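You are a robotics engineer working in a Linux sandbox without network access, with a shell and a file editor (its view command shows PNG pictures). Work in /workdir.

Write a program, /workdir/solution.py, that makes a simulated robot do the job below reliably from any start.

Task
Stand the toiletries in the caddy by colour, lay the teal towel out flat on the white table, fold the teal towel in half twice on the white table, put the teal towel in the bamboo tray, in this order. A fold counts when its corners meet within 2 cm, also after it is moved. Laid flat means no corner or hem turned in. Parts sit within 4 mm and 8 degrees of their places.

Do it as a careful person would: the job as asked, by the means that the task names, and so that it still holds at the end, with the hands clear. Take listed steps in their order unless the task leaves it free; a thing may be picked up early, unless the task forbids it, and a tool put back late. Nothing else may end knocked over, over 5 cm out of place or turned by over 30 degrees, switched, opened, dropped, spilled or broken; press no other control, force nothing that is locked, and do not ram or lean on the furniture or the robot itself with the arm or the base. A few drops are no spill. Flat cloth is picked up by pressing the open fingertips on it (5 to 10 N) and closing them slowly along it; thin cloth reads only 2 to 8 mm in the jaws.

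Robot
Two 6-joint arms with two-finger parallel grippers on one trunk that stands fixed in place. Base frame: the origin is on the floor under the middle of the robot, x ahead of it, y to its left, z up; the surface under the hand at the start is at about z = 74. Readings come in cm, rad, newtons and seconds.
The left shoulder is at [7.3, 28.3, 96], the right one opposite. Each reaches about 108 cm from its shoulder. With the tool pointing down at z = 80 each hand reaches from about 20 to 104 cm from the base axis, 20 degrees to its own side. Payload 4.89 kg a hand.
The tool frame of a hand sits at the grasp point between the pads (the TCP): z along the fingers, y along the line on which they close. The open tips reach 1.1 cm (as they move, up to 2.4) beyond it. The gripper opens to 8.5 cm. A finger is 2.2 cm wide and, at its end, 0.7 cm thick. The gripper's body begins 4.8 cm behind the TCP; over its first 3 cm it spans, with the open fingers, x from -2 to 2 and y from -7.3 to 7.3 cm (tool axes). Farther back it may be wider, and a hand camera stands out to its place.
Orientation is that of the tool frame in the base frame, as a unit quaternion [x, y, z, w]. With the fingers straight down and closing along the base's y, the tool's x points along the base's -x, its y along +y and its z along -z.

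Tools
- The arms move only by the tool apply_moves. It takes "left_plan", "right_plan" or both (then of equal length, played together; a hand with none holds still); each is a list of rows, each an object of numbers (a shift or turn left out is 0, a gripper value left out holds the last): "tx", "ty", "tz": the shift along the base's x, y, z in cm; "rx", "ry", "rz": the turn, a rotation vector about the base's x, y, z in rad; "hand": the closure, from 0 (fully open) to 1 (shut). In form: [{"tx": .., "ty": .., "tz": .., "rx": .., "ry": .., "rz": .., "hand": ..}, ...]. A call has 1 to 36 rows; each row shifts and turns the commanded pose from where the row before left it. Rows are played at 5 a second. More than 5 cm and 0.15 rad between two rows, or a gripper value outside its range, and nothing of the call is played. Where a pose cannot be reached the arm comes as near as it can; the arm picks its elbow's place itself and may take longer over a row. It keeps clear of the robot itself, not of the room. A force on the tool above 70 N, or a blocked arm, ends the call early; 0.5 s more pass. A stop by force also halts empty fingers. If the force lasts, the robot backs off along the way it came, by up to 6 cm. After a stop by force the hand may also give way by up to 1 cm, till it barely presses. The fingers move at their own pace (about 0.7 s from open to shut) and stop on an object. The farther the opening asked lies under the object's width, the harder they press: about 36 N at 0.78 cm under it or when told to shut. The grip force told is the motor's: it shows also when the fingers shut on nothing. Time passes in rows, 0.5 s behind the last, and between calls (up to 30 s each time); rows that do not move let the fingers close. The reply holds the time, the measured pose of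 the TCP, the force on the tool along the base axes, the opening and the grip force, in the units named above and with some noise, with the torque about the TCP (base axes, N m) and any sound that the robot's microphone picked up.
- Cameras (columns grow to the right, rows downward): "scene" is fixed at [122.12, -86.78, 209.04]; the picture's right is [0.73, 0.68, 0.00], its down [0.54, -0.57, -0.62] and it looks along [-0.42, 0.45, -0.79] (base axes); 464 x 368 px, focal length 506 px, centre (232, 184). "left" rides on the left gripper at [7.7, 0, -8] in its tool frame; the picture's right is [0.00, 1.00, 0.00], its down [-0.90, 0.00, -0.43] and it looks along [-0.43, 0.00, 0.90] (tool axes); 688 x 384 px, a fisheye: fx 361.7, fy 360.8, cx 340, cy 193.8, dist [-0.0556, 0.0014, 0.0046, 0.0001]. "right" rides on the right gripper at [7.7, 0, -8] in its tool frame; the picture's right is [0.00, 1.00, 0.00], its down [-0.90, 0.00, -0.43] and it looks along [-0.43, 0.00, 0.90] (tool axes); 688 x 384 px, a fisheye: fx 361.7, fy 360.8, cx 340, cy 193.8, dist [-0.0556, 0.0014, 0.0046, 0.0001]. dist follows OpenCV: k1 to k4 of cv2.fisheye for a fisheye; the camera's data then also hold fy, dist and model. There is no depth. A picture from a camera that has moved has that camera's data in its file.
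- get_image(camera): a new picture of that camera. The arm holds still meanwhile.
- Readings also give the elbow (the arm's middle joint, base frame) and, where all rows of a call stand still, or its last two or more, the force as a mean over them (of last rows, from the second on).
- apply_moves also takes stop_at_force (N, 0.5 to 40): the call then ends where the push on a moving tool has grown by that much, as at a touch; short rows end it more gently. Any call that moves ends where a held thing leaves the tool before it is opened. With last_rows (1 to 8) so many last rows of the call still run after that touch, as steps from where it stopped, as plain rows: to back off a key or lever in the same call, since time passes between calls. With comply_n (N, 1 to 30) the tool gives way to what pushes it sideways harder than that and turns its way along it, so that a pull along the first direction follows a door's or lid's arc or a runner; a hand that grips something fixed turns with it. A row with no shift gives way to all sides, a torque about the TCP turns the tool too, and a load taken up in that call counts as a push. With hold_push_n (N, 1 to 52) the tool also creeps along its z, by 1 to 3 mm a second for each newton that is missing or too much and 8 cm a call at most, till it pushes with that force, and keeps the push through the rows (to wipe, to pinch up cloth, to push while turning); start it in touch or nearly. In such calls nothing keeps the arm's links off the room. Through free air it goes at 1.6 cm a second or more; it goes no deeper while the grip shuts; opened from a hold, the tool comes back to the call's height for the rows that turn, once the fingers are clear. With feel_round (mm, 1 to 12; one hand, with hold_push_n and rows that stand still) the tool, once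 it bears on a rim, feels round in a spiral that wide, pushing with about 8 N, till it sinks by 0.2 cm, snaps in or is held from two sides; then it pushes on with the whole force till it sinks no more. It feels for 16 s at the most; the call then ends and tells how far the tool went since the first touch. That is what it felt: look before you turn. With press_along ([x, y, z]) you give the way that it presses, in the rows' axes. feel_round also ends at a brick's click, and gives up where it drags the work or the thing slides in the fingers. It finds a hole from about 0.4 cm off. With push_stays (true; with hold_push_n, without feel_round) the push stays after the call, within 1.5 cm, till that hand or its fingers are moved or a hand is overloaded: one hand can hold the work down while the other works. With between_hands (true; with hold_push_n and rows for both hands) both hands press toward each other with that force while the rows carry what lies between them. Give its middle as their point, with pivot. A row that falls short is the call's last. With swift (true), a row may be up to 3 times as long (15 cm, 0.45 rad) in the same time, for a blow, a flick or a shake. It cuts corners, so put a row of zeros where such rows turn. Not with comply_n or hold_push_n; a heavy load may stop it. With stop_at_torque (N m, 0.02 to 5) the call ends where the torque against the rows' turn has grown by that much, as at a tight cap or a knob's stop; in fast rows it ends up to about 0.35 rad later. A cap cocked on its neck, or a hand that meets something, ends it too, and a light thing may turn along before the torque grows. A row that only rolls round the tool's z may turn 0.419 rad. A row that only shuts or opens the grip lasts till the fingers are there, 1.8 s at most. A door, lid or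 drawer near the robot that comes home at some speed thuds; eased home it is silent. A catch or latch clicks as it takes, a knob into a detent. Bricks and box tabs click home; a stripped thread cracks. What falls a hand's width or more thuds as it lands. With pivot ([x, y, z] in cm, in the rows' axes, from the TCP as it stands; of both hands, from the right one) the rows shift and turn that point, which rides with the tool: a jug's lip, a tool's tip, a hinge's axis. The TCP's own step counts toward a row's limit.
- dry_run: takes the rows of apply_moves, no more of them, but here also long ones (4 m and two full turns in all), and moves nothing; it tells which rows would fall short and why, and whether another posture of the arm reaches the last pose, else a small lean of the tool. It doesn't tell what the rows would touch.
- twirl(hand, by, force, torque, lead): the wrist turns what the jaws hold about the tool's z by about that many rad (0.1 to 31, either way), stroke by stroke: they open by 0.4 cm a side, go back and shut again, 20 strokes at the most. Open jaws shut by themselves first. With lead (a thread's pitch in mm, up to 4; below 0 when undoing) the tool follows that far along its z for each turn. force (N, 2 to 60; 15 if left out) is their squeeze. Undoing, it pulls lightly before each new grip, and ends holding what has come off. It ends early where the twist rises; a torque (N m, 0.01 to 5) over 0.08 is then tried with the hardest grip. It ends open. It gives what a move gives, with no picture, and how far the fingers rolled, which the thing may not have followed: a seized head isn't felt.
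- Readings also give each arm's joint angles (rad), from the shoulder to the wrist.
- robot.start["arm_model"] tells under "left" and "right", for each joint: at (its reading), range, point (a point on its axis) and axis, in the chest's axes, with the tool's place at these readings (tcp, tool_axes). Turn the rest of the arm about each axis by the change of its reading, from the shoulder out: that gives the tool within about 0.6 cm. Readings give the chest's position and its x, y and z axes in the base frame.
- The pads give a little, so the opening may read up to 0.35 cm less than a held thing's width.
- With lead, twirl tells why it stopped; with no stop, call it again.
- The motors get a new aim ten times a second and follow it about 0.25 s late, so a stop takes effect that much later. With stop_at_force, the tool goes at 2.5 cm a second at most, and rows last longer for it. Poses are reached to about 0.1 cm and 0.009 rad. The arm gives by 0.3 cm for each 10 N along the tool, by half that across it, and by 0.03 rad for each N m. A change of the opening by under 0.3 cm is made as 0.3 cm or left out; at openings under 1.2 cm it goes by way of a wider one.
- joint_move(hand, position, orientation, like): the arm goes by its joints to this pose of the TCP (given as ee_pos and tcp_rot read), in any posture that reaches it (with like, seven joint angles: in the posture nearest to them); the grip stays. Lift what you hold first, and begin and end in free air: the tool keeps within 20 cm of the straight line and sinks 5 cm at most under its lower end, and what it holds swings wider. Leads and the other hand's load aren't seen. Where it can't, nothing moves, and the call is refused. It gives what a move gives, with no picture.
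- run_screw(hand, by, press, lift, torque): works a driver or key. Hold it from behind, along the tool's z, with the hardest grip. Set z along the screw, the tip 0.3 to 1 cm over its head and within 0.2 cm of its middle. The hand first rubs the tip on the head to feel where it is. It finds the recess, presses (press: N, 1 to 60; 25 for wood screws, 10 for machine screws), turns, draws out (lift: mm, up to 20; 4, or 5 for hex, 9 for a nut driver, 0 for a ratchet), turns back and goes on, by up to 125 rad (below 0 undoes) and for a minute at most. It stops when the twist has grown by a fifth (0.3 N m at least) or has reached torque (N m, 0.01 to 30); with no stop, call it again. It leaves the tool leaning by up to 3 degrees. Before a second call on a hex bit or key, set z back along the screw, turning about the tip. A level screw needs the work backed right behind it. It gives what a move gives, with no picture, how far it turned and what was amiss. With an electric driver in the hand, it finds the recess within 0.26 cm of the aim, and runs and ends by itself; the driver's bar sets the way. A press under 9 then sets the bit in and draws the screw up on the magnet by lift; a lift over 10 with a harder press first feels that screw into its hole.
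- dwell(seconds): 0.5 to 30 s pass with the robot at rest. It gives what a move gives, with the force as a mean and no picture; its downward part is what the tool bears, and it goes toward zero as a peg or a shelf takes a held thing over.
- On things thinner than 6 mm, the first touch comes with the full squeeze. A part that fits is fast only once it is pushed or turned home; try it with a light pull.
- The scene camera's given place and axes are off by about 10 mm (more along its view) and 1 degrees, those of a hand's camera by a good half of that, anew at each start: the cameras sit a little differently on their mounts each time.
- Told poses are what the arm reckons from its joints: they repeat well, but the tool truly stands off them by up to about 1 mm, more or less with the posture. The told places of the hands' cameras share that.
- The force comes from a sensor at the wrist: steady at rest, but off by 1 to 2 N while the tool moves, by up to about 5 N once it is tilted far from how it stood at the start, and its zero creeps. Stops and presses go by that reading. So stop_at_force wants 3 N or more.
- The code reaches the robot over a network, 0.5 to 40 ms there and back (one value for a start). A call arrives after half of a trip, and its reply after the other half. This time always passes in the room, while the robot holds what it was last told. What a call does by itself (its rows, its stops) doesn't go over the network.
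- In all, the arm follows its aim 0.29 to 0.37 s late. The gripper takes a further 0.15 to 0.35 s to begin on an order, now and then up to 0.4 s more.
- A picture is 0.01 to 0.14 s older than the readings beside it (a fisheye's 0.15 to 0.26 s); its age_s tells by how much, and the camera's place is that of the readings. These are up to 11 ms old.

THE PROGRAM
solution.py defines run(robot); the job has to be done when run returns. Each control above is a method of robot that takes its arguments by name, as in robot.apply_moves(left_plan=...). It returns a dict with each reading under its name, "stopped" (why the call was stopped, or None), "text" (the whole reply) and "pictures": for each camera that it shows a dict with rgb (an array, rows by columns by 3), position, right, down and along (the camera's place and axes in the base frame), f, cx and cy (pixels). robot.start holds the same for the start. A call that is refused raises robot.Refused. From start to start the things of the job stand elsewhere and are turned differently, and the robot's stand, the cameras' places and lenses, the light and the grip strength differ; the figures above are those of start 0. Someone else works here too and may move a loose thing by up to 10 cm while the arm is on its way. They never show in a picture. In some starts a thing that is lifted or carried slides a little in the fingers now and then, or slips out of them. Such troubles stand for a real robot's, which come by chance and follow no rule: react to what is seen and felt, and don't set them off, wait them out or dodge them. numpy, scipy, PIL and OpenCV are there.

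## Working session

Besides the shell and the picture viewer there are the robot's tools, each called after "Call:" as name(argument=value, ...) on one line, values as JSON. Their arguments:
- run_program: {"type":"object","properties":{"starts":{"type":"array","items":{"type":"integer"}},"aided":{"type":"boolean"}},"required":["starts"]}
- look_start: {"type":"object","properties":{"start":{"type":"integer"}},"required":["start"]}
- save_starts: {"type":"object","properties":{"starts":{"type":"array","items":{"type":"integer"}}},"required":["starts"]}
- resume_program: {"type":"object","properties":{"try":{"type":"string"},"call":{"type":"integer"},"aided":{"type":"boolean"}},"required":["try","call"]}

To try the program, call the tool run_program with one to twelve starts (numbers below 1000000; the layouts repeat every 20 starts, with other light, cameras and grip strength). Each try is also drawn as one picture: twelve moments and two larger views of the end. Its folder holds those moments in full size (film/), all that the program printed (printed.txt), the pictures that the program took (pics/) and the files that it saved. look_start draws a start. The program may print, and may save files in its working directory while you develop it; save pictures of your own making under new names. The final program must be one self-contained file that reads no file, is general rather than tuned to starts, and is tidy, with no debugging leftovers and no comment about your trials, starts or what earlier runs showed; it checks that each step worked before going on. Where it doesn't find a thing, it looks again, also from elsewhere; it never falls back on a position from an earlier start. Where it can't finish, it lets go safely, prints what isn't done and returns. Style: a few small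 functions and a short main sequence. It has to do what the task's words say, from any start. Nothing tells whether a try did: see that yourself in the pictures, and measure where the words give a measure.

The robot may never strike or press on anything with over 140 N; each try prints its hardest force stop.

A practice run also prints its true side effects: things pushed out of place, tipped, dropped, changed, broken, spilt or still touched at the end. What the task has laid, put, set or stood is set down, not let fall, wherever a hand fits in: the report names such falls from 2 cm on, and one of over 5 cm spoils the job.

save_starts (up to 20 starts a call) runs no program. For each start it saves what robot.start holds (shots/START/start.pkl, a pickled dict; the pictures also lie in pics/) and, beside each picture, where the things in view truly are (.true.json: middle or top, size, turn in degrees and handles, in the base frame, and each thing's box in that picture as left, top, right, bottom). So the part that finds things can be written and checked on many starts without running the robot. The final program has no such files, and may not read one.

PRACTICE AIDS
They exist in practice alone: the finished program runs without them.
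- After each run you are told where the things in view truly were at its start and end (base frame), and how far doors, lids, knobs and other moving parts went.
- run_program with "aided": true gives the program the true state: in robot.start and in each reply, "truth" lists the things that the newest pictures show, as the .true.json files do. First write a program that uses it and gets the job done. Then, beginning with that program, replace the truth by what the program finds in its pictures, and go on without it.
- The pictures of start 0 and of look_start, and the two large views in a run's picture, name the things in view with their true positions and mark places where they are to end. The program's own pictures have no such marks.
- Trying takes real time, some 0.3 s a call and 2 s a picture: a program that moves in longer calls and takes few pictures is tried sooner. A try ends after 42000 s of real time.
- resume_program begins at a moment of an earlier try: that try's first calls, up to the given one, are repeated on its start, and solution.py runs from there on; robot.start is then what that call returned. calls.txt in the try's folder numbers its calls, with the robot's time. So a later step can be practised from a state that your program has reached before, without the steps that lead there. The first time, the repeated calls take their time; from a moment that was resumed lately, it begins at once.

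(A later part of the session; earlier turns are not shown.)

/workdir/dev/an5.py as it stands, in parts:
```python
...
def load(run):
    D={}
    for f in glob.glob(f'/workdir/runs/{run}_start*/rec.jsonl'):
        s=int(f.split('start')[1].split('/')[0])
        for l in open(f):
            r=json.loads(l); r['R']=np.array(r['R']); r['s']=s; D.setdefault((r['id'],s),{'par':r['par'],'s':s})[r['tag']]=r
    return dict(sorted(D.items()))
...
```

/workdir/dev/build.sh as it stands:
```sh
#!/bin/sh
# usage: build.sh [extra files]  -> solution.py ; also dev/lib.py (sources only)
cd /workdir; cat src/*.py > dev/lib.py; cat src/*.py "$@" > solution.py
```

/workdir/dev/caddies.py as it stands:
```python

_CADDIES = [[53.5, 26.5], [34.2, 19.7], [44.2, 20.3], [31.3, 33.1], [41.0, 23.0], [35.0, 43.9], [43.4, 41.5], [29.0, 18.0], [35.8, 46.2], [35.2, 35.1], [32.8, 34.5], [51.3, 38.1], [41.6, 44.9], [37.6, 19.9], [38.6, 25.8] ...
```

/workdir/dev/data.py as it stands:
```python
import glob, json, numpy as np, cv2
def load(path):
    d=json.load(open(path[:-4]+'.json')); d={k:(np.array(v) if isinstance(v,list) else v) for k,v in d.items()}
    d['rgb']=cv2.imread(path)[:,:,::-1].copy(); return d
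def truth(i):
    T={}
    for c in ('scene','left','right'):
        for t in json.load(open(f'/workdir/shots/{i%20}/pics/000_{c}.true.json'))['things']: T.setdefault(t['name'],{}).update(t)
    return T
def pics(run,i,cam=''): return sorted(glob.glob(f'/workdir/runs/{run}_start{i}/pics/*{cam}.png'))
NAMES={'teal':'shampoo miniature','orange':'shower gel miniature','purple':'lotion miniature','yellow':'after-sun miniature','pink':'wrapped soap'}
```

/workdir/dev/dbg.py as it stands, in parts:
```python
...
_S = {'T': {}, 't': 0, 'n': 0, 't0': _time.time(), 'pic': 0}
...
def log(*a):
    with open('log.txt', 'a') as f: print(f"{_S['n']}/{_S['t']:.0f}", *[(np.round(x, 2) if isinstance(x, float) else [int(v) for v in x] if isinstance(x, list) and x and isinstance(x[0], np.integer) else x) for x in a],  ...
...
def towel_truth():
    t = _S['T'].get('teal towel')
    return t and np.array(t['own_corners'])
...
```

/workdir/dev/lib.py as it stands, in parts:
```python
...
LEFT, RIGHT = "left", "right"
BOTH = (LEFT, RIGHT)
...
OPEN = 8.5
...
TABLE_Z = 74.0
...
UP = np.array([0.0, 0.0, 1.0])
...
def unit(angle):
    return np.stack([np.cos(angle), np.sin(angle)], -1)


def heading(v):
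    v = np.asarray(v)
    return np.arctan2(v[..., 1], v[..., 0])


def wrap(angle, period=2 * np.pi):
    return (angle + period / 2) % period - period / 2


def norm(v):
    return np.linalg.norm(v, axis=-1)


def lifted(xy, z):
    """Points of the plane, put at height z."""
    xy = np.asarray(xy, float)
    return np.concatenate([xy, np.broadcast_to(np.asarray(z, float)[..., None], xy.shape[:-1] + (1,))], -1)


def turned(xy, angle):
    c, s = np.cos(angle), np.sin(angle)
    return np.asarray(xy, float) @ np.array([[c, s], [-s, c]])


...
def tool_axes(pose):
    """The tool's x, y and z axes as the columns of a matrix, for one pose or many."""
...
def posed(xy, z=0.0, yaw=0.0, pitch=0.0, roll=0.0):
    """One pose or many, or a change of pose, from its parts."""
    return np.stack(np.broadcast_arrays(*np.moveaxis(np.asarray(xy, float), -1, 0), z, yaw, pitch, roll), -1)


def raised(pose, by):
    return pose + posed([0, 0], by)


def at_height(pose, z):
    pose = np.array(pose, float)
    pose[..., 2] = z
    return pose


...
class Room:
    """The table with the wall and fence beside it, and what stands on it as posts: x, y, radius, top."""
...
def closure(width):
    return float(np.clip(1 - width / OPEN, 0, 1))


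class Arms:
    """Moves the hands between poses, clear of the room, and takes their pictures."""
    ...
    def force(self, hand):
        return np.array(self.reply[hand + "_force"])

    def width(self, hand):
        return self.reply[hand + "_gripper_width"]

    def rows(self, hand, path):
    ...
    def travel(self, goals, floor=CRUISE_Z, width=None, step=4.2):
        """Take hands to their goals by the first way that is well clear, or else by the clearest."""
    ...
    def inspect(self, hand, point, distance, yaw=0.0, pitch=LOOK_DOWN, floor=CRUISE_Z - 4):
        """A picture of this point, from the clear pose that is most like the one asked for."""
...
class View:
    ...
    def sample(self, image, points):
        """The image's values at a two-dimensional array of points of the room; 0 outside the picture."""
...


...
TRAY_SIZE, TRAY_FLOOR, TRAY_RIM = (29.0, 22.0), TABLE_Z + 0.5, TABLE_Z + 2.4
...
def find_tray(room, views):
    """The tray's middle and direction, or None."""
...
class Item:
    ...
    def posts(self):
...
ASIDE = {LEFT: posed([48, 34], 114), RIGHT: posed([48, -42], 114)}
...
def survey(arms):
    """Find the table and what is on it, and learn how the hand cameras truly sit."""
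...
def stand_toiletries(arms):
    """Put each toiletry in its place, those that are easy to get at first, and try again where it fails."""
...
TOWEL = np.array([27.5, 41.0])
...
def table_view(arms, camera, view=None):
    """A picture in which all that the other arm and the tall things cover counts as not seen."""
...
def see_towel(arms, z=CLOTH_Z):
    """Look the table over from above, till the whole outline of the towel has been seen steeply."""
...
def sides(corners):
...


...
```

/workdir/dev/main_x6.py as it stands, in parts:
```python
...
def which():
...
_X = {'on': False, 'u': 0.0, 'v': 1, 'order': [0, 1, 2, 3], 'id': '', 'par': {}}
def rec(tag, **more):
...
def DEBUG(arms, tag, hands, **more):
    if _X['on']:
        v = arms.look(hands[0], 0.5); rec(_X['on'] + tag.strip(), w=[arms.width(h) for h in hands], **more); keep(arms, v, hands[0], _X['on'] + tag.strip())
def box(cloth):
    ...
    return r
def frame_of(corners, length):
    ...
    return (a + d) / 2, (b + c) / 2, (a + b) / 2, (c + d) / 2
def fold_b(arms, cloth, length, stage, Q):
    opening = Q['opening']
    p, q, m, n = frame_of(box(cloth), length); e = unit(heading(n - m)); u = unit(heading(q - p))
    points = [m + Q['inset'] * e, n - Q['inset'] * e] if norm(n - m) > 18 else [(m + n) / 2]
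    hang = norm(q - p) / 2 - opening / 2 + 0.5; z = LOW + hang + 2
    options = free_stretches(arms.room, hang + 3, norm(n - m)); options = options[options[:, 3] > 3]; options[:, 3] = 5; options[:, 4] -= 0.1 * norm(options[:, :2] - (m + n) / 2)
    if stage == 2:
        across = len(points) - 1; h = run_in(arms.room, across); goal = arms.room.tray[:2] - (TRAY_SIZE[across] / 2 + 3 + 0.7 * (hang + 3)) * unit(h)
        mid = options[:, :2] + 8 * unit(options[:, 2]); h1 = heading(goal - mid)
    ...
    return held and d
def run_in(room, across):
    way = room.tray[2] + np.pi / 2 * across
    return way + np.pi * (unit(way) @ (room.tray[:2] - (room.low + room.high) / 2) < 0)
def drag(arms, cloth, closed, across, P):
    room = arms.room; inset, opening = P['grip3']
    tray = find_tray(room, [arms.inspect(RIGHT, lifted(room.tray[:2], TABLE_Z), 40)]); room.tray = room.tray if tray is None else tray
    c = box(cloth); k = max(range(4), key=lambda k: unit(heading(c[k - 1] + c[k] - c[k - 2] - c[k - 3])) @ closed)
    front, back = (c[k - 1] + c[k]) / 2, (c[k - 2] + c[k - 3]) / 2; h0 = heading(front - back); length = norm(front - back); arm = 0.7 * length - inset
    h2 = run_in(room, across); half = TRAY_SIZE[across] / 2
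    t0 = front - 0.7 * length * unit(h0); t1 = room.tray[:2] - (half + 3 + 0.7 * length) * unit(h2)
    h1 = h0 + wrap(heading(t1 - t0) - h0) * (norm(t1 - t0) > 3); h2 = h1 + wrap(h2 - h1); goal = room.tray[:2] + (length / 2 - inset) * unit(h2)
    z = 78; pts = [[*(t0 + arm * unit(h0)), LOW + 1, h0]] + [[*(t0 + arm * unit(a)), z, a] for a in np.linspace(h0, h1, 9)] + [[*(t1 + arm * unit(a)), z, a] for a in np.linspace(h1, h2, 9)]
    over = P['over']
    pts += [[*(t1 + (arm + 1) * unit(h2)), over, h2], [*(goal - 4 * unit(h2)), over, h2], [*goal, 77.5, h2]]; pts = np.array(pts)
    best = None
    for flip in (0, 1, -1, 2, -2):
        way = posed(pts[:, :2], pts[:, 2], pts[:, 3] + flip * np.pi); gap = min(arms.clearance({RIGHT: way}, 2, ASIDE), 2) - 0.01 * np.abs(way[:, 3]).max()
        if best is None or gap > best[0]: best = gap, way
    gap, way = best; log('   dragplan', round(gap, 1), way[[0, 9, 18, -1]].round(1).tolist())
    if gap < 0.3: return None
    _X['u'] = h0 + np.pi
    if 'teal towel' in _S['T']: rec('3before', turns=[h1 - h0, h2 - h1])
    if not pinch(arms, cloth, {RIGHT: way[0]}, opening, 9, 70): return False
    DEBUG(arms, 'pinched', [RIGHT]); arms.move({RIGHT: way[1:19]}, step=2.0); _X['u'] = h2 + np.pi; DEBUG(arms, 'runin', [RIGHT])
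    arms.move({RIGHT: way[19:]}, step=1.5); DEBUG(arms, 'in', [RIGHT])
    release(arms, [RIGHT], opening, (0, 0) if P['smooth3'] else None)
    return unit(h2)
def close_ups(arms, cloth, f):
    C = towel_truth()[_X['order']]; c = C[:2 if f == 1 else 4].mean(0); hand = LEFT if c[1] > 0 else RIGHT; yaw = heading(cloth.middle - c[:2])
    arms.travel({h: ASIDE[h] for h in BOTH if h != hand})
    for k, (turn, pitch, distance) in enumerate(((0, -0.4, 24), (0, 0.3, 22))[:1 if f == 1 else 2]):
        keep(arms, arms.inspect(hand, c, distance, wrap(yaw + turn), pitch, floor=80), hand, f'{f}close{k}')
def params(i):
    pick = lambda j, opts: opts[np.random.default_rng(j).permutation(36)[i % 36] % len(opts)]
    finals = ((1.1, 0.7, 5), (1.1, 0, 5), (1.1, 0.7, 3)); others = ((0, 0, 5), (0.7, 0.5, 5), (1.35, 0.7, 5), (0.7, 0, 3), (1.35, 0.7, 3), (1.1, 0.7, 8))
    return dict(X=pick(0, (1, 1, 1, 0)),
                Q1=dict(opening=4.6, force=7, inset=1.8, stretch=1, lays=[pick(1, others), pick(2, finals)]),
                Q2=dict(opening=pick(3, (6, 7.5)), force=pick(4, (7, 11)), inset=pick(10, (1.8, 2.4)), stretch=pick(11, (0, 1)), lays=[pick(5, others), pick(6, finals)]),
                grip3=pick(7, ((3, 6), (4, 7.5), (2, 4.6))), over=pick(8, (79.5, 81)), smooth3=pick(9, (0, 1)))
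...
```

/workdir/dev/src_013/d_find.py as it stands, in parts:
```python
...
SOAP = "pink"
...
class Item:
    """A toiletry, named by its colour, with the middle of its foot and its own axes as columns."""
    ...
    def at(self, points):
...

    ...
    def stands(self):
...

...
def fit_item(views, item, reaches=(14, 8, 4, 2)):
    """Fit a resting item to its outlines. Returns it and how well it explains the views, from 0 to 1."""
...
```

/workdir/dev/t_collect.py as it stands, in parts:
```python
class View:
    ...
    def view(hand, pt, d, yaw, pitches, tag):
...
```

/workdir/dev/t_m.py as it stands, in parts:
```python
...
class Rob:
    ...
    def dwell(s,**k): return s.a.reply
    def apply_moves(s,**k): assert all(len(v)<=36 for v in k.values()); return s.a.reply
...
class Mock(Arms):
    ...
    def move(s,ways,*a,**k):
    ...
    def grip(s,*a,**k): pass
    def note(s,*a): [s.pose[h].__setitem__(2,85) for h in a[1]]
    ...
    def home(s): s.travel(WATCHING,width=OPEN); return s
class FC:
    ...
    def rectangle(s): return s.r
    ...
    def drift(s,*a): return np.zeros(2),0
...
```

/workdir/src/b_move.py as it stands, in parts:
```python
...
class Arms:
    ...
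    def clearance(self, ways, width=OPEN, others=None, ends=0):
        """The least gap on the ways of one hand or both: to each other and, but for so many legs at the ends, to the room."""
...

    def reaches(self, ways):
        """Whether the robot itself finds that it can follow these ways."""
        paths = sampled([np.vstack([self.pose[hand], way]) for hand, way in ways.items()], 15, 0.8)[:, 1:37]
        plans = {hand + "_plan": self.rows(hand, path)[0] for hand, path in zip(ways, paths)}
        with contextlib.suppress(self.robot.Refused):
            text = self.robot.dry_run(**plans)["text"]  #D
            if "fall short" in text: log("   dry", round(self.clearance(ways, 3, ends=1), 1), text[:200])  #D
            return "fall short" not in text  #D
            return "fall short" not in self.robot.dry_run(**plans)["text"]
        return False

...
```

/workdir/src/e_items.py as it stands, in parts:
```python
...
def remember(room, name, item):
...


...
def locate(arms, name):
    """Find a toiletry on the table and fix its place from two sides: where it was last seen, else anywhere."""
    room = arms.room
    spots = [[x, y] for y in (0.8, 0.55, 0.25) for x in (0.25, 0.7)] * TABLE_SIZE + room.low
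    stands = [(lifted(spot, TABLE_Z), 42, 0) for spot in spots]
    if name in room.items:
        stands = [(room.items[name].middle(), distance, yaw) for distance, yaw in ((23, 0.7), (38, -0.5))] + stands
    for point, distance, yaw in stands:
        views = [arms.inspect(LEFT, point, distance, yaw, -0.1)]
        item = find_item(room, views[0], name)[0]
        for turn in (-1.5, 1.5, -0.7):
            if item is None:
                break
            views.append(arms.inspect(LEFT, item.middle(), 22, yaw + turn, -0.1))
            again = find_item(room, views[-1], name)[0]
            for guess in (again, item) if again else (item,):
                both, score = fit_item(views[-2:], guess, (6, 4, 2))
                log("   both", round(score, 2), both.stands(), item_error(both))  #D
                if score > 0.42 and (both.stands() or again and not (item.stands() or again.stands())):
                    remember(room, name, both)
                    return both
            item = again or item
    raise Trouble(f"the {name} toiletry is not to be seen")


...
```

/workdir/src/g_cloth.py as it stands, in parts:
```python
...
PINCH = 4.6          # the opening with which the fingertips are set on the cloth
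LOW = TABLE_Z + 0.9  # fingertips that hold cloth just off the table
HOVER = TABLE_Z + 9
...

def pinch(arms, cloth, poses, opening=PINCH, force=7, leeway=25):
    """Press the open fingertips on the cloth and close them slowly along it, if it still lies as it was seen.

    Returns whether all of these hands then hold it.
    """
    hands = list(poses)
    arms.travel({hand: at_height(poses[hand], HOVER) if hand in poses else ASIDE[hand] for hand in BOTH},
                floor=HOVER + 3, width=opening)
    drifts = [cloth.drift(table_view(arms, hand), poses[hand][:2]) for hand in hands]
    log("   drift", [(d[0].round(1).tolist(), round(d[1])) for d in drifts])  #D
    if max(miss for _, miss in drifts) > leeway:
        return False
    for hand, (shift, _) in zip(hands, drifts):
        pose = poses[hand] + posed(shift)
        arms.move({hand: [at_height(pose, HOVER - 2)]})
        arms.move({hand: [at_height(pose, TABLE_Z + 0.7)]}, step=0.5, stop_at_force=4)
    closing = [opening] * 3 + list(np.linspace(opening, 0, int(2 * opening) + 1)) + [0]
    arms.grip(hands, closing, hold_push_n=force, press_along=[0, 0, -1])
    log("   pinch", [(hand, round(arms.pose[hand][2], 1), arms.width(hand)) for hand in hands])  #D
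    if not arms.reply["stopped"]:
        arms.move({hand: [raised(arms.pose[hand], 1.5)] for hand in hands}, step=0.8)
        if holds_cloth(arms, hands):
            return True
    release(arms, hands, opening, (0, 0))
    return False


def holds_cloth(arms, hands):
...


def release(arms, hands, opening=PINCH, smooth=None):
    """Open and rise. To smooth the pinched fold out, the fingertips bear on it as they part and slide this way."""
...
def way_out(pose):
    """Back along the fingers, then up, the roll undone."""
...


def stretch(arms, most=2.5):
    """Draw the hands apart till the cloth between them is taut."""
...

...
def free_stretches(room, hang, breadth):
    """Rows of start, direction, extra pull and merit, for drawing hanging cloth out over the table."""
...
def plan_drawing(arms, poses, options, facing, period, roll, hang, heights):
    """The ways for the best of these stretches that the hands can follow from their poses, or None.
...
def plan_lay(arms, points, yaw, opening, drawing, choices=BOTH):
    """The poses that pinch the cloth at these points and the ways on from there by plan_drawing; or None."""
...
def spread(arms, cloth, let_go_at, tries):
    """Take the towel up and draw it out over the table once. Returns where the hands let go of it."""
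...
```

```bash
cd /workdir; python - <<'E'
import re
s=open('src/d_find.py').read()
s+='''

def right_way_round(views, bottle):
    """The lying bottle as it is or end for end, whichever fits better and has a brighter place for its white cap."""
    cap = np.outer((0.88, 0.92, 0.96), [0, 0, bottle.size[2]])[None]
    other = Item(bottle.name, bottle.at([0, 0, 0.8 * bottle.size[2]]), bottle.axes * [1, -1, -1])
    items, scores = zip(*(fit_item(views, guess) for guess in (bottle, other)))
    bright = [np.mean([view.sample(view.rgb.min(2), item.at(cap) + 0.7 * UP) for view in views]) for item in items]
    return items[np.argmax(np.add(scores, np.multiply(0.4, bright)))]
'''
open('src/d_find.py','w').write(s)
s=open('src/e_items.py').read()
s=s.replace('''                    remember(room, name, both)
                    return both
''','''                    remember(room, name, both if both.stands() or name == SOAP else right_way_round(views[-2:], both))
                    return room.items[name]
''')
open('src/e_items.py','w').write(s)
s=open('src/b_move.py').read()
s=s.replace('log("   dry", round(self.clearance(ways, 3, ends=1), 1), text[:200])','log("   dry", text[:200])')
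open('src/b_move.py','w').write(s)
E
grep -A70 "PAR 7 " runs/014_start27/log.txt | grep -E "SEEN|holds|widths|stopped|drift" | cut -c1-200 | head -36; python - <<'E'
import sys; sys.path.insert(0,'/workdir/dev')
from an5 import *
D=load('014'); print([(i,d['0done']['tries']) for (i,s),d in D.items() if '0done' in d])
E
```

```text
289/443 SEEN 0.27 None
289/443    holds [(-0.7, [[32.0, -17.0]]), (-0.8, [[53.0, -3.0]]), (-0.9, [[39.0, 2.0]]), (-0.9, [[48.0, -17.0]])]
293/448    drift [([-0.0, -0.0], 17)]
301/474    widths [0.43] None
311/486 SEEN 0.55 None
311/486    holds [(-0.0, [[46.0, -3.0]]), (-0.2, [[58.0, -17.0]]), (-0.8, [[85.0, 10.0]]), (-0.9, [[86.0, 5.0]])]
315/490    drift [([-0.0, -0.0], 11)]
323/515    widths [0.43] None
337/531 SEEN 0.47 None
337/531    holds [(3.0, [[86.0, 5.0], [49.0, 4.0]]), (0.0, [[43.0, -1.0]]), (-0.0, [[46.0, -11.0]]), (-0.5, [[49.0, 4.0]])]
341/536    drift [([-0.0, -0.0], 8)]
349/567    widths [0.24] None
359/582 SEEN 0.48 None
359/582    holds [(4.7, [[76.0, -7.0], [47.0, 18.0]]), (2.7, [[47.0, 18.0], [50.0, -6.0]]), (0.2, [[62.0, -16.0]]), (0.0, [[70.0, -16.0]])]
365/587    drift [([0.4, -1.0], 8), ([-0.0, -0.0], 4)]
375/619    widths [0.92, 0.43] None
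385/632 SEEN 0.51 None
385/632    holds [(7.3, [[47.0, -5.0], [74.0, -8.0]]), (3.8, [[83.0, 6.0], [43.0, 15.0]]), (-0.5, [[47.0, -5.0]]), (-0.6, [[74.0, -8.0]])]
391/638    drift [([-0.0, -0.0], 1), ([0.2, -0.0], 5)]
401/672    widths [0.52, 0.36] None
411/685 SEEN 0.58 None
411/685    holds [(-0.3, [[42.0, 3.0]]), (-0.8, [[71.0, -15.0]]), (-1.1, [[36.0, -20.0]]), (-1.2, [[66.0, -26.0]])]
415/689    drift [([-0.0, -0.0], 8)]
423/720    widths [0.64] None
433/734 SEEN 0.4 None
433/734    holds [(-0.2, [[63.0, 10.0]]), (-0.2, [[49.0, 9.0]]), (-0.8, [[66.0, -27.0]])]
437/738    drift [([0.2, 0.8], 4)]
445/765    widths [0.84] None
459/781 SEEN 0.43 None
459/781    holds [(6.8, [[32.0, -26.0], [60.0, -1.0]]), (-0.1, [[60.0, -1.0]]), (-1.0, [[32.0, -26.0]]), (-1.0, [[26.0, -13.0]])]
465/787    drift [([0.2, 0.2], 9), ([0.6, 0.4], 4)]
475/822    widths [0.8, 0.36] None
485/834 SEEN 0.62 None
485/834    holds [(7.2, [[83.0, 3.0], [57.0, 9.0]]), (4.2, [[63.0, -31.0], [83.0, 3.0]]), (-0.4, [[57.0, 9.0]]), (-0.9, [[51.0, -22.0]])]
491/842    drift [([0.6, -0.2], 2), ([-0.0, -0.0], 1)]
501/877    widths [0.43, 0.56] None
[(0, 3), (1, 3), (2, 3), (3, 3), (4, 3), (5, 3), (6, 3), (8, 3), (9, 3), (10, 3), (11, 3), (12, 4), (13, 4), (14, 5), (15, 7), (16, 7), (17, 4), (18, 3), (19, 1), (20, 5), (21, 5), (22, 5), (24, 5), (25, 4), (26, 4), (27, 5), (28, 4), (29, 2), (30, 5), (31, 5), (32, 7), (35, 1)]
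```

```bash
cd /workdir; cat dev/t_m.py dev/t_6.py | cut -c1-240
```

```text
import sys, time; sys.path.insert(0,'/workdir/dev')
from data import truth
src=open('/workdir/solution.py').read(); G={}; exec(src,G); globals().update({k:v for k,v in G.items() if not k.startswith('__')})
G['log']=lambda *a: V and print(*a); G['DEBUG']=lambda *a: None; V=0
class Rob:
    Refused=KeyError
    def __init__(s,a): s.a=a
    def dwell(s,**k): return s.a.reply
    def apply_moves(s,**k): assert all(len(v)<=36 for v in k.values()); return s.a.reply
    def dry_run(s,**k): return {'text':''}
class Mock(Arms):
    def __init__(s,i):
        T=truth(i); room=s.room=Room(); tb=s.tb=np.array(T['white table']['top'][:2]); room.low,room.high=tb-[34,59],tb+[34,59]
        set_caddy(room,np.r_[T['caddy']['centre'][:2],np.radians(T['caddy']['yaw'])]); room.posts['vase']=np.array([[*(tb+[25,45]),7,89.5]])
        room.tray=np.r_[tb+[-15,-37.5],0]; room.posts['tray']=tray_posts(room.tray)
        for k in SIZES: remember(room,k,seat(room,k))
        s.pose={h:np.array(ASIDE[h],float) for h in BOTH}; s.robot=Rob(s); s.aim={h:(np.zeros(3),np.eye(3)) for h in BOTH}
        s.reply={'stopped':None,**{h+k:v for h in BOTH for k,v in (('_gripper_width',.6),('_force',[0,0,0]))}}
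    def move(s,ways,*a,**k):
        for h in ways: s.pose[h]=np.array(ways[h][-1],float)
    def grip(s,*a,**k): pass
    def note(s,*a): [s.pose[h].__setitem__(2,85) for h in a[1]]
    def look(s,*a): pass
    def home(s): s.travel(WATCHING,width=OPEN); return s
class FC:
    def __init__(s,c,size,ang): s.r=np.array(c)+turned(np.array([[1,1],[-1,1],[-1,-1],[1,-1]])*size/2,ang)
    def rectangle(s): return s.r
    corners=range(4); inward=np.zeros((4,2))
    outline=property(lambda s: s.r)
    def drift(s,*a): return np.zeros(2),0
G['table_view']=lambda *a: None
G['find_tray']=lambda *a: None
import sys; sys.path.insert(0,'/workdir/dev')
from t_m import *
G['DEBUG']=lambda *a,**k: None
for k in map(int,sys.argv[1:]):
    a=Mock(k); out=[]; t0=time.time(); P=params(k); ds=[]
    for X in (1,0):
      for ang in (0,.8,1.57):
        c=np.array([58,-3]); d=fold_b(a.home(),FC(c,np.array([41,27.5]),ang),TOWEL[X],1,P['Q1']); out.append(d is not None)
        if d is None: continue
        c=np.mean([a.pose[h][:2] for h in BOTH],0)-d*[7,10][X]
        u=fold_b(a.home(),FC(c,np.array([[13.7,41],[20.5,27.5]][X]),heading(d)),TOWEL[1-X],2,P['Q2']); out.append(u is not None)
        if u is None: continue
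        c=np.mean([a.pose[h][:2] for h in BOTH if a.pose[h][2]<100],0)
        v=drag(a.home(),FC(c-u*[10,7][X],np.array([[20,14],[13,20.5]][X]),heading(u)),u,X,P); out.append(v is not None)
        ds.append((round(np.degrees(heading(d))),round(np.degrees(heading(u)))))
    print(k,''.join('.x'[not o] for o in out),round(time.time()-t0,1),ds)
```

```bash
cd /workdir; python - <<'E'
s=open('src/g_cloth.py').read()
s=s.replace("def pinch(arms, cloth, poses, opening=PINCH, force=7, leeway=25):","def pinch(arms, cloth, poses, opening=PINCH, force=7, leeway=25, gap=0.0):")
s=s.replace("closing = [opening] * 3 + list(np.linspace(opening, 0, int(2 * opening) + 1)) + [0]","closing = [opening] * 3 + list(np.linspace(opening, gap, int(2 * opening) + 1)) + [gap]")
open('src/g_cloth.py','w').write(s)
x=open('dev/main_x6.py').read()
head=x[:x.index('def fold_b')].replace("w=[arms.width(h) for h in hands],","w=[arms.width(h) for h in hands], g=[arms.reply[h + '_grip_force'] for h in hands], pose=[arms.pose[h].round(2) for h in hands],")
open('dev/head.py','w').write(head+x[x.index('def run_in'):x.index('def drag')]+x[x.index('def close_ups'):x.index('def params')])
E
cat > dev/main_x7.py <<'E'
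def track(stage, centre, e, d0, d):
    if 'teal towel' not in _S['T']: return
    C = towel_truth()[:, :2] - centre
    if stage == 1: _X.update(order=sorted(range(4), key=lambda k: (C[k] @ e > 0, C[k] @ d0 < 0)), u=heading(-d), v=1); _X['o1'] = _X['order']
    else:
        o = _X['o1']
        if C[o[0]] @ d0 < 0: o = o[2:] + o[:2]
        _X.update(order=[o[1], o[0], o[2], o[3]], u=heading(-d0), v=np.sign(turned(-d0, np.pi / 2) @ C.mean(0))); rec('2before', mid=float(C.mean(0) @ -d0)); _X['u'] = heading(-d)
def stretches(room, hang, breadth, here, extra, across=None):
    options = free_stretches(room, hang + 3, breadth); options = options[options[:, 3] > 3]; options[:, 3] = extra; options[:, 4] -= 0.1 * norm(options[:, :2] - here)
    if across is not None:
        h = run_in(room, across); goal = room.tray[:2] - (TRAY_SIZE[across] / 2 + 3 + 0.7 * (hang + 3)) * unit(h)
        mid = options[:, :2] + 8 * unit(options[:, 2]); h1 = heading(goal - mid)
        options[:, 4] -= 0.6 * (np.abs(wrap(h1 - options[:, 2])) + np.abs(wrap(h - h1)))
    return options
def fold_b(arms, cloth, X, stage, Q, closed):
    opening = Q['opening']
    p, q, m, n = frame_of(box(cloth), TOWEL[X if stage == 1 else 1 - X]); e = unit(heading(n - m)); u = unit(heading(q - p))
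    points = [m + Q['inset'] * e, n - Q['inset'] * e] if norm(n - m) > 18 else [(m + n) / 2 - Q['hem'] * e * np.sign(e @ closed)]
    hang = norm(q - p) / 2 - opening / 2 + 0.5; z = LOW + hang + 2
    options = stretches(arms.room, hang, norm(n - m), (m + n) / 2, 3, X if stage == 2 else None)
    plan = plan_lay(arms, points, heading(u) + np.pi / 2, opening, (options, heading(u), np.pi, 1.1, hang, (z + 0.5, z, TABLE_Z + 2.2)))
    if not plan: return None
    poses, ways = plan; hands = list(ways); w = ways[hands[0]]; d = unit(heading(w[-1] - w[3])); track(stage, (m + n) / 2, e, turned(d, w[0, 3] - w[3, 3]), d)
    if not pinch(arms, cloth, poses, opening, Q['force'], 40, Q['gap']): return False
    if stage == 2:
        DEBUG(arms, 'pinched', hands); arms.move({h: ways[h][:1] for h in hands}, step=2.0); arms.robot.dwell(seconds=1.0); u2 = _X['u']; _X['u'] += w[0, 3] - w[3, 3]; DEBUG(arms, 'up', hands); _X['u'] = u2
    arms.move({h: ways[h][:4] for h in hands}, step=2.5)
    if len(hands) == 2 and holds_cloth(arms, hands) and stage == 1: stretch(arms)
    ways = {h: ways[h] + posed((arms.pose[h] - ways[h][3])[:2]) for h in hands}
    arms.robot.dwell(seconds=1.0); arms.move({h: ways[h][4:] for h in hands}, step=1.5); DEBUG(arms, 'down', hands)
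    held = holds_cloth(arms, hands); release(arms, hands, 3.4)
    return held and d
def fold_f(arms, cloth, X, Q, closed):
    opening, gap = Q['opening'], Q['gap']; inset = opening / 2 + 0.7 + Q['margin']; reach = inset + opening / 2
    p, q, m, n = frame_of(box(cloth), TOWEL[1 - X]); L = norm(q - p); a = L / 2 - 1.25; L2 = L - reach - a; apex = TABLE_Z + L2 + 0.5; z = LOW + L - reach + 1.5
    options = stretches(arms.room, a + 2, norm(n - m), (m + n) / 2, Q['extra'], X); best = unit(options[options[:, 4].argmax(), 2]); plan = None
    for p, q in sorted([(p, q), (q, p)], key=lambda pq: (pq[0] - pq[1]) @ best):
        u = unit(heading(q - p)); e = turned(u, np.pi / 2); half = norm(n - m) / 2 - Q['side']
        points = [p + inset * u + s * half * e for s in ((1, -1) if X else (0,))]
        plan = plan_lay(arms, points, heading(u) + np.pi / 2, opening, (options, heading(u), 2 * np.pi, 0, a + 2, (z, z, apex)))
        if plan: break
    if not plan: return None
    poses, ways = plan; hands = list(ways); w = ways[hands[0]]; d = unit(heading(w[-1] - w[3])); track(2, (m + n) / 2, e, u, d); truth = 'teal towel' in _S['T']
    mid = lambda: np.mean([arms.pose[h][:3] for h in hands], 0)
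    side = (towel_truth()[_X['order']][2:, :2].mean(0) - p) @ e if truth else 0
    if not pinch(arms, cloth, poses, opening, Q['force'], 40, gap): return False
    u2 = _X['u']; _X['u'] = heading(-u); DEBUG(arms, 'pinched', hands); _X['u'] = u2
    arms.move({h: ways[h][:4] for h in hands}, step=2.5); arms.robot.dwell(seconds=1.5); DEBUG(arms, 'up', hands)
    arms.move({h: ways[h][4:] for h in hands}, step=1.8); DEBUG(arms, 'half', hands)
    end = towel_truth()[_X['order']][:2, :2].mean(0) - side * turned(d, np.pi / 2) if truth else mid()[:2] - (a + 3) * d
    now = mid(); log('   end', turned(end - now[:2], -heading(d)), a)
    if norm(end + (a + 3) * d - now[:2]) > 8: end = now[:2] - (a + 3) * d
    top, goal = lifted(end + (a + 1.4) * d, apex), lifted(end + (reach - max(gap, 0.8) / 2) * d, TABLE_Z + 3.2)
    s = np.linspace(0, 1, 6); k = Q['arc']; path = top + np.c_[(1 - k) * s + k * np.sin(s * np.pi / 2), (1 - k) * s + k * np.sin(s * np.pi / 2), (1 - k) * s + k * (1 - np.cos(s * np.pi / 2))] * (goal - top)
    arms.move({h: arms.pose[h] + posed((path - now)[:, :2], (path - now)[:, 2]) for h in hands}, step=1.5); DEBUG(arms, 'down', hands, end=end)
    widths = [gap] * 3 + list(np.linspace(max(gap + 0.4, 1.2), opening + 0.4, int(1.5 * opening) + 2))
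    if Q['smooth']:
        for h in hands: arms.move({h: [at_height(arms.pose[h], TABLE_Z + 1.4)]}, step=0.4, stop_at_force=3.5)
        arms.grip(hands, widths, -Q['smooth'] * d, hold_push_n=3, press_along=[0, 0, -1])
    else:
        arms.move({h: [at_height(arms.pose[h], TABLE_Z + 2.5)] for h in hands}); arms.grip(hands, widths, -0.5 * d)
    arms.grip(hands, widths[-1:]); log('   opened at', [arms.pose[h][2] for h in hands]); arms.move({h: way_out(arms.pose[h]) for h in hands}, step=2.0)
    return d
def scoop_pose(A, yaw, w, roll):
    axes = tool_axes(posed([0, 0], 0, yaw, 0, roll))
    return np.r_[A - np.sign(roll) * w / 2 * axes[:, 1] + 1.3 * (w / OPEN) ** 2.5 * axes[:, 2], yaw, 0, roll]
def stroke(arms, hand, poses, widths):
    rows, arms.aim[hand] = arms.rows(hand, poses); arms.pose[hand] = np.array(poses[-1])
    for r, w in zip(rows, list(widths[1:]) + [widths[-1]]): r['hand'] = closure(w)
    arms.note(arms.robot.apply_moves(**{hand + '_plan': rows}), [hand])
def scoop_way(A, yaw, sense, floor, opening, gap, R):
    widths = np.r_[opening, np.linspace(opening, gap, int((opening - gap) / 0.33) + 1)]; shape = np.maximum(widths, 1.0)
    rolls = np.minimum(np.arcsin(np.clip((A[2] - floor - 0.12) / (shape + 0.7), 0.02, 1)), R)
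    return np.array([scoop_pose(A, yaw, w, sense * r) for w, r in zip(shape, rolls)]), widths
def carry(arms, cloth, closed, across, Q):
    room = arms.room; deep = Q['d']; opening = deep + 1.0
    tray = find_tray(room, [arms.inspect(RIGHT, lifted(room.tray[:2], TABLE_Z), 40)]); room.tray = room.tray if tray is None else tray
    c = box(cloth); k = max(range(4), key=lambda k: unit(heading(c[k - 1] + c[k] - c[k - 2] - c[k - 3])) @ closed)
    front, back = (c[k - 1] + c[k]) / 2, (c[k - 2] + c[k - 3]) / 2; h0 = heading(front - back)
    rel = turned(cloth.outline - front, -h0); near = (np.abs(rel[:, 1]) < 1.5) & (rel[:, 0] > -4)
    if near.any(): front = front + rel[near, 0].max() * unit(h0)
    length = norm(front - back); inset = deep - 0.4; arm = 0.7 * length - inset; h2 = run_in(room, across); half = TRAY_SIZE[across] / 2; A = lifted(front - deep * unit(h0), 75.7); found = []
    for style in (Q['path'], 'hang' if Q['path'] == 'drag' else 'drag'):
      for R in [r for r in (0.8, 0.6, 0.35) if r <= Q['R']]:
        for sense, turn in itertools.product((1, -1), (0, 1, -1)):
            yaw = h0 + sense * np.pi / 2 + 2 * np.pi * turn; poses = scoop_way(A, yaw, sense, TABLE_Z, opening, 0, R)[0]
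            if min(arms.clearance({RIGHT: np.array([raised(poses[0], 8), poses[0]])}, opening, ASIDE), arms.clearance({RIGHT: poses[[-2, -1]]}, 1.5, ASIDE)) < 0.3: continue
            if style == 'drag':
                t0 = front - 0.7 * length * unit(h0); t1 = room.tray[:2] - (half + 3 + 0.7 * length) * unit(h2)
                h1 = h0 + wrap(heading(t1 - t0) - h0) * (norm(t1 - t0) > 3); h3 = h1 + wrap(h2 - h1); goal = room.tray[:2] + (length / 2 - inset - 0.5) * unit(h3)
                z = 77.5; pts = [[*(t0 + arm * unit(a)), z, a] for a in np.linspace(h0, h1, 9)] + [[*(t1 + arm * unit(a)), z, a] for a in np.linspace(h1, h3, 9)]
                pts = np.array(pts + [[*(t1 + (arm + 1) * unit(h3)), 80, h3], [*(goal - 4 * unit(h3)), 80, h3], [*goal, 77.2, h3]])
                way = posed(pts[:, :2], pts[:, 2], pts[:, 3] - h0 + yaw, 0, sense * R); gap = min(arms.clearance({RIGHT: way}, 2, ASIDE), 2)
                if gap > 0.3: found.append((gap - 0.01 * abs(yaw), style, R, sense, yaw, way, h3))
            else:
                hang = length - deep + 0.5; z = LOW + hang + 4.5; extra = Q['extra']
                options = np.array([[*(room.tray[:2] + (length / 2 - inset - hang - extra) * unit(h)), wrap(h), extra, 0] for h in (h2, h2 + np.pi)])
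                ways = plan_drawing(arms, {RIGHT: poses[-1]}, options, h0, 2 * np.pi, R / 0.65, hang, (z, z, 77.2))
                if ways: w = ways[RIGHT]; found.append((-abs(w[-1, 3] - yaw) - 0.01 * abs(yaw), style, R, sense, yaw, np.vstack([w[:4], raised(w[3], -3), w[4:] - np.outer([1.8, 0.75, 0], posed([0, 0], 1))]), h0 + w[-1, 3] - yaw))
        if found: break
      if found: break
    if not found: return None
    _, style, R, sense, yaw, way, h3 = max(found, key=lambda f: f[0]); log('   carryplan', style, R, way[[0, -1]].round(1).tolist()); _X['u'] = h0 + np.pi
    if 'teal towel' in _S['T']: rec('3before', style=style, roll=R, turn=h3 - h0)
    first = scoop_pose(A, yaw, opening, sense * 0.03)
    arms.travel({RIGHT: at_height(first, HOVER), LEFT: ASIDE[LEFT]}, floor=HOVER + 3, width=opening)
    if cloth.drift(table_view(arms, RIGHT), first[:2])[1] > 70: return False
    arms.move({RIGHT: [at_height(first, 79)]}); arms.move({RIGHT: [raised(first, -0.8)]}, step=0.3, stop_at_force=5)
    A[2] += arms.pose[RIGHT][2] - first[2]; log('   stack', A[2] - 74, arms.force(RIGHT)); A[2] = min(A[2], 76.3) - Q['press']
    poses, widths = scoop_way(A, yaw, sense, TABLE_Z, opening, Q['gap'], R)
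    arms.move({RIGHT: [scoop_pose(A, yaw, opening, r) for r in np.linspace(sense * 0.03, poses[0, 5], 4)]}); f0 = arms.force(RIGHT)
    stroke(arms, RIGHT, poses, widths); arms.grip([RIGHT], widths[-1:]); DEBUG(arms, 'pinched', [RIGHT], f=[f0, arms.force(RIGHT)], stack=A[2] - 74)
    cut = 18 if style == 'drag' else 5
    arms.move({RIGHT: [raised(arms.pose[RIGHT], 1.2), *way[:cut]]}, step=2.0); _X['u'] = h3 + np.pi; arms.robot.dwell(seconds=1.0); DEBUG(arms, 'runin', [RIGHT])
    arms.move({RIGHT: way[cut:]}, step=1.5)
    B = lifted(way[-1, :2] - 0.4 * unit(h3), A[2] + 0.5 + Q['press']); poses, widths = scoop_way(B, way[-1, 3], sense, TRAY_FLOOR + 0.1, opening - 0.3, Q['gap'], R)
    arms.move({RIGHT: [raised(poses[-1], 0.4 * (Q['release'] == 'plain'))]}, step=0.7); DEBUG(arms, 'in', [RIGHT], f=arms.force(RIGHT))
    if Q['release'] == 'plain': release(arms, [RIGHT], 3.4)
    else:
        stroke(arms, RIGHT, poses[::-1], widths[::-1]); log('   reversed', arms.force(RIGHT), arms.reply['stopped']); arms.move({RIGHT: way_out(arms.pose[RIGHT])}, step=2.0)
    return unit(h3)
N = 84
def params(i):
    pick = lambda j, opts: opts[np.random.default_rng(j + 100 * (i % 7)).permutation(12)[i // 7 % 12] % len(opts)]
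    kind = ('FY', 'BYc', 'FX', 'BYh', 'FY', 'BX', 'FX')[i % 7]
    Q2 = (dict(opening=pick(1, (5, 6.5, 8)), force=pick(2, (6, 10)), gap=pick(3, (1.25, 1.7)), inset=2.6, hem=3.2 * (kind == 'BYh')) if kind[0] == 'B' else
          dict(opening=pick(1, (4.6, 6)), force=pick(2, (7, 10)), gap=pick(3, (0, 1.25, 1.25, 1.6)), margin=pick(4, (0.3, 1.3)), side=pick(5, (2.4, 4)), extra=3, arc=pick(6, (0, 0.5)), smooth=pick(7, (0, 0.5, 0.5))))
    return dict(kind=kind, X=int(kind[1] == 'X'), Q1=dict(opening=4.6, force=7, inset=1.8, gap=0), Q2=Q2,
                Q3=dict(d=pick(10, (2.2, 3.2, 4.5, 6.5)), R=pick(11, (0.35, 0.8)), gap=pick(12, (0, 1.25)), path=pick(13, ('drag', 'hang')), release=pick(14, ('plain', 'reverse')), extra=1.5, press=0.1))
def cycle(arms, i):
    let_go_at = np.zeros((0, 2)); P = params(i); _X.update(on=False, id=i, par=P); log('PAR', i, P); X = P['X']
    for tries in range(14):
        cloth = see_towel(arms); r = cloth.rectangle(); log('SEEN', _S['T']['teal towel']['lies_open'], None if r is None else sides(r))
        if r is not None and (np.sort(sides(r)) > np.repeat(TOWEL, 2) - 1.0 - 0.8 * (tries > 3)).all(): break
        let_go_at = spread(arms, cloth, let_go_at, tries)
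    else: return
    u = None; _X['order'] = [0, 1, 2, 3]; rec('0done', box=sides(r).round(1), tries=tries)
    for f, z in ((1, 74.7), (2, 75.2), (3, 75.7)):
        _X['on'] = str(f)
        for _ in range(2):
            Q = P[f'Q{f}']; v = carry(arms, cloth, u, X, Q) if f == 3 else fold_f(arms, cloth, X, Q, u) if f == 2 and P['kind'][0] == 'F' else fold_b(arms, cloth, X, f, Q, u)
            cloth = see_towel(arms, z); rec(f'{f}done' if v is not False and v is not None else f'{f}failed', area=round(cloth.area), box=sides(box(cloth)).round(1), rect=cloth.rectangle() is not None)
            np.save(f'o_{i}_{f}.npy', cloth.outline)
            if v is not False: break
        if v is None or v is False: return
        u = v; C = towel_truth()[_X['order']][:, :2]
        if f == 1 and max(norm(C[0] - C[1]), norm(C[2] - C[3])) > 3 or f == 2 and np.ptp(C, axis=0).max() > 8: return
        if f > 1: close_ups(arms, cloth, f)
def run(robot):
    arms = Arms(robot, Room()); room = arms.room
    survey(arms); n = which()
    try: stand_toiletries(arms)
    except Trouble as e: log('TROUBLE', e)
    room.posts.pop("towel", None)
    for k in range(N // 12):
        try: cycle(arms, (n + 8) % 20 % 12 + 12 * k)
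        except Exception as e: log('TROUBLE', _tb.format_exc()); release(arms, BOTH)
        if _time.time() - _S['t0'] > 9000: break
E
sh dev/build.sh dev/caddies.py dev/head.py dev/main_x7.py dev/dbg.py
cat > dev/t_7.py <<'E'
import sys; sys.path.insert(0,'/workdir/dev')
from t_m import *
G['DEBUG']=lambda *a,**k: None
def chk(s,**k):
    for v in k.values():
        assert len(v)<=36
        for r in v[1:]: assert norm([r['tx'],r['ty'],r['tz']])<5 and norm([r['rx'],r['ry'],r['rz']])<.15, r
    return s.a.reply
Rob.apply_moves=chk
G['log']=lambda *a: L.append(a[1:3]) if 'carryplan' in a[0] else None
for k in map(int,sys.argv[1:]):
    a=Mock(k); out=[]; t0=time.time(); L=[]
    for j,ang in enumerate((0,.8,1.57,0.3,1.2,2.4,1.8)):
        P=params(k*7+j); X=P['X']
        c=np.array([58,-3]); d=fold_b(a.home(),FC(c,np.array([41,27.5]),ang),X,1,P['Q1'],None); out.append(d is not None)
        if d is None: continue
        c=np.mean([a.pose[h][:2] for h in BOTH],0)-d*[7,10][X]; cl=FC(c,np.array([[13.7,41],[20.5,27.5]][X]),heading(d))
        u=fold_b(a.home(),cl,X,2,P['Q2'],d) if P['kind'][0]=='B' else fold_f(a.home(),cl,X,P['Q2'],d); out.append(u is not None)
        if u is None: continue
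        c=np.mean([a.pose[h][:2] for h in BOTH if a.pose[h][2]<100],0)
        v=carry(a.home(),FC(c-u*([10,7] if P['kind'][0]=='B' else [-7,-3])[X],np.array([[20,14],[13,20.5]][X]),heading(u)),u,X,P['Q3']); out.append(v is not None)
    print(k,''.join('.x'[not o] for o in out),round(time.time()-t0,1),L)
E
(python dev/t_7.py 12 14 16 & python dev/t_7.py 0 2 19; wait) 2>&1 | tail -20
```

```text
12 ..................... 9.3 [('drag', 0.35), ('hang', 0.8), ('drag', 0.8), ('drag', 0.35), ('drag', 0.35), ('hang', 0.8), ('hang', 0.8)]
14 ..................... 9.3 [('hang', 0.35), ('hang', 0.35), ('drag', 0.35), ('drag', 0.35), ('hang', 0.8), ('hang', 0.8), ('drag', 0.35)]
16 ............x...... 8.7 [('drag', 0.35), ('hang', 0.8), ('hang', 0.8), ('hang', 0.35), ('drag', 0.8), ('drag', 0.8)]
0 ..................... 9.7 [('hang', 0.35), ('hang', 0.8), ('drag', 0.8), ('hang', 0.35), ('hang', 0.35), ('hang', 0.8), ('hang', 0.8)]
2 ..................... 11.9 [('hang', 0.35), ('hang', 0.35), ('drag', 0.35), ('drag', 0.35), ('hang', 0.35), ('hang', 0.6), ('drag', 0.35)]
19 ..................... 11.2 [('hang', 0.8), ('hang', 0.35), ('hang', 0.35), ('hang', 0.8), ('hang', 0.35), ('drag', 0.8), ('drag', 0.6)]
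```

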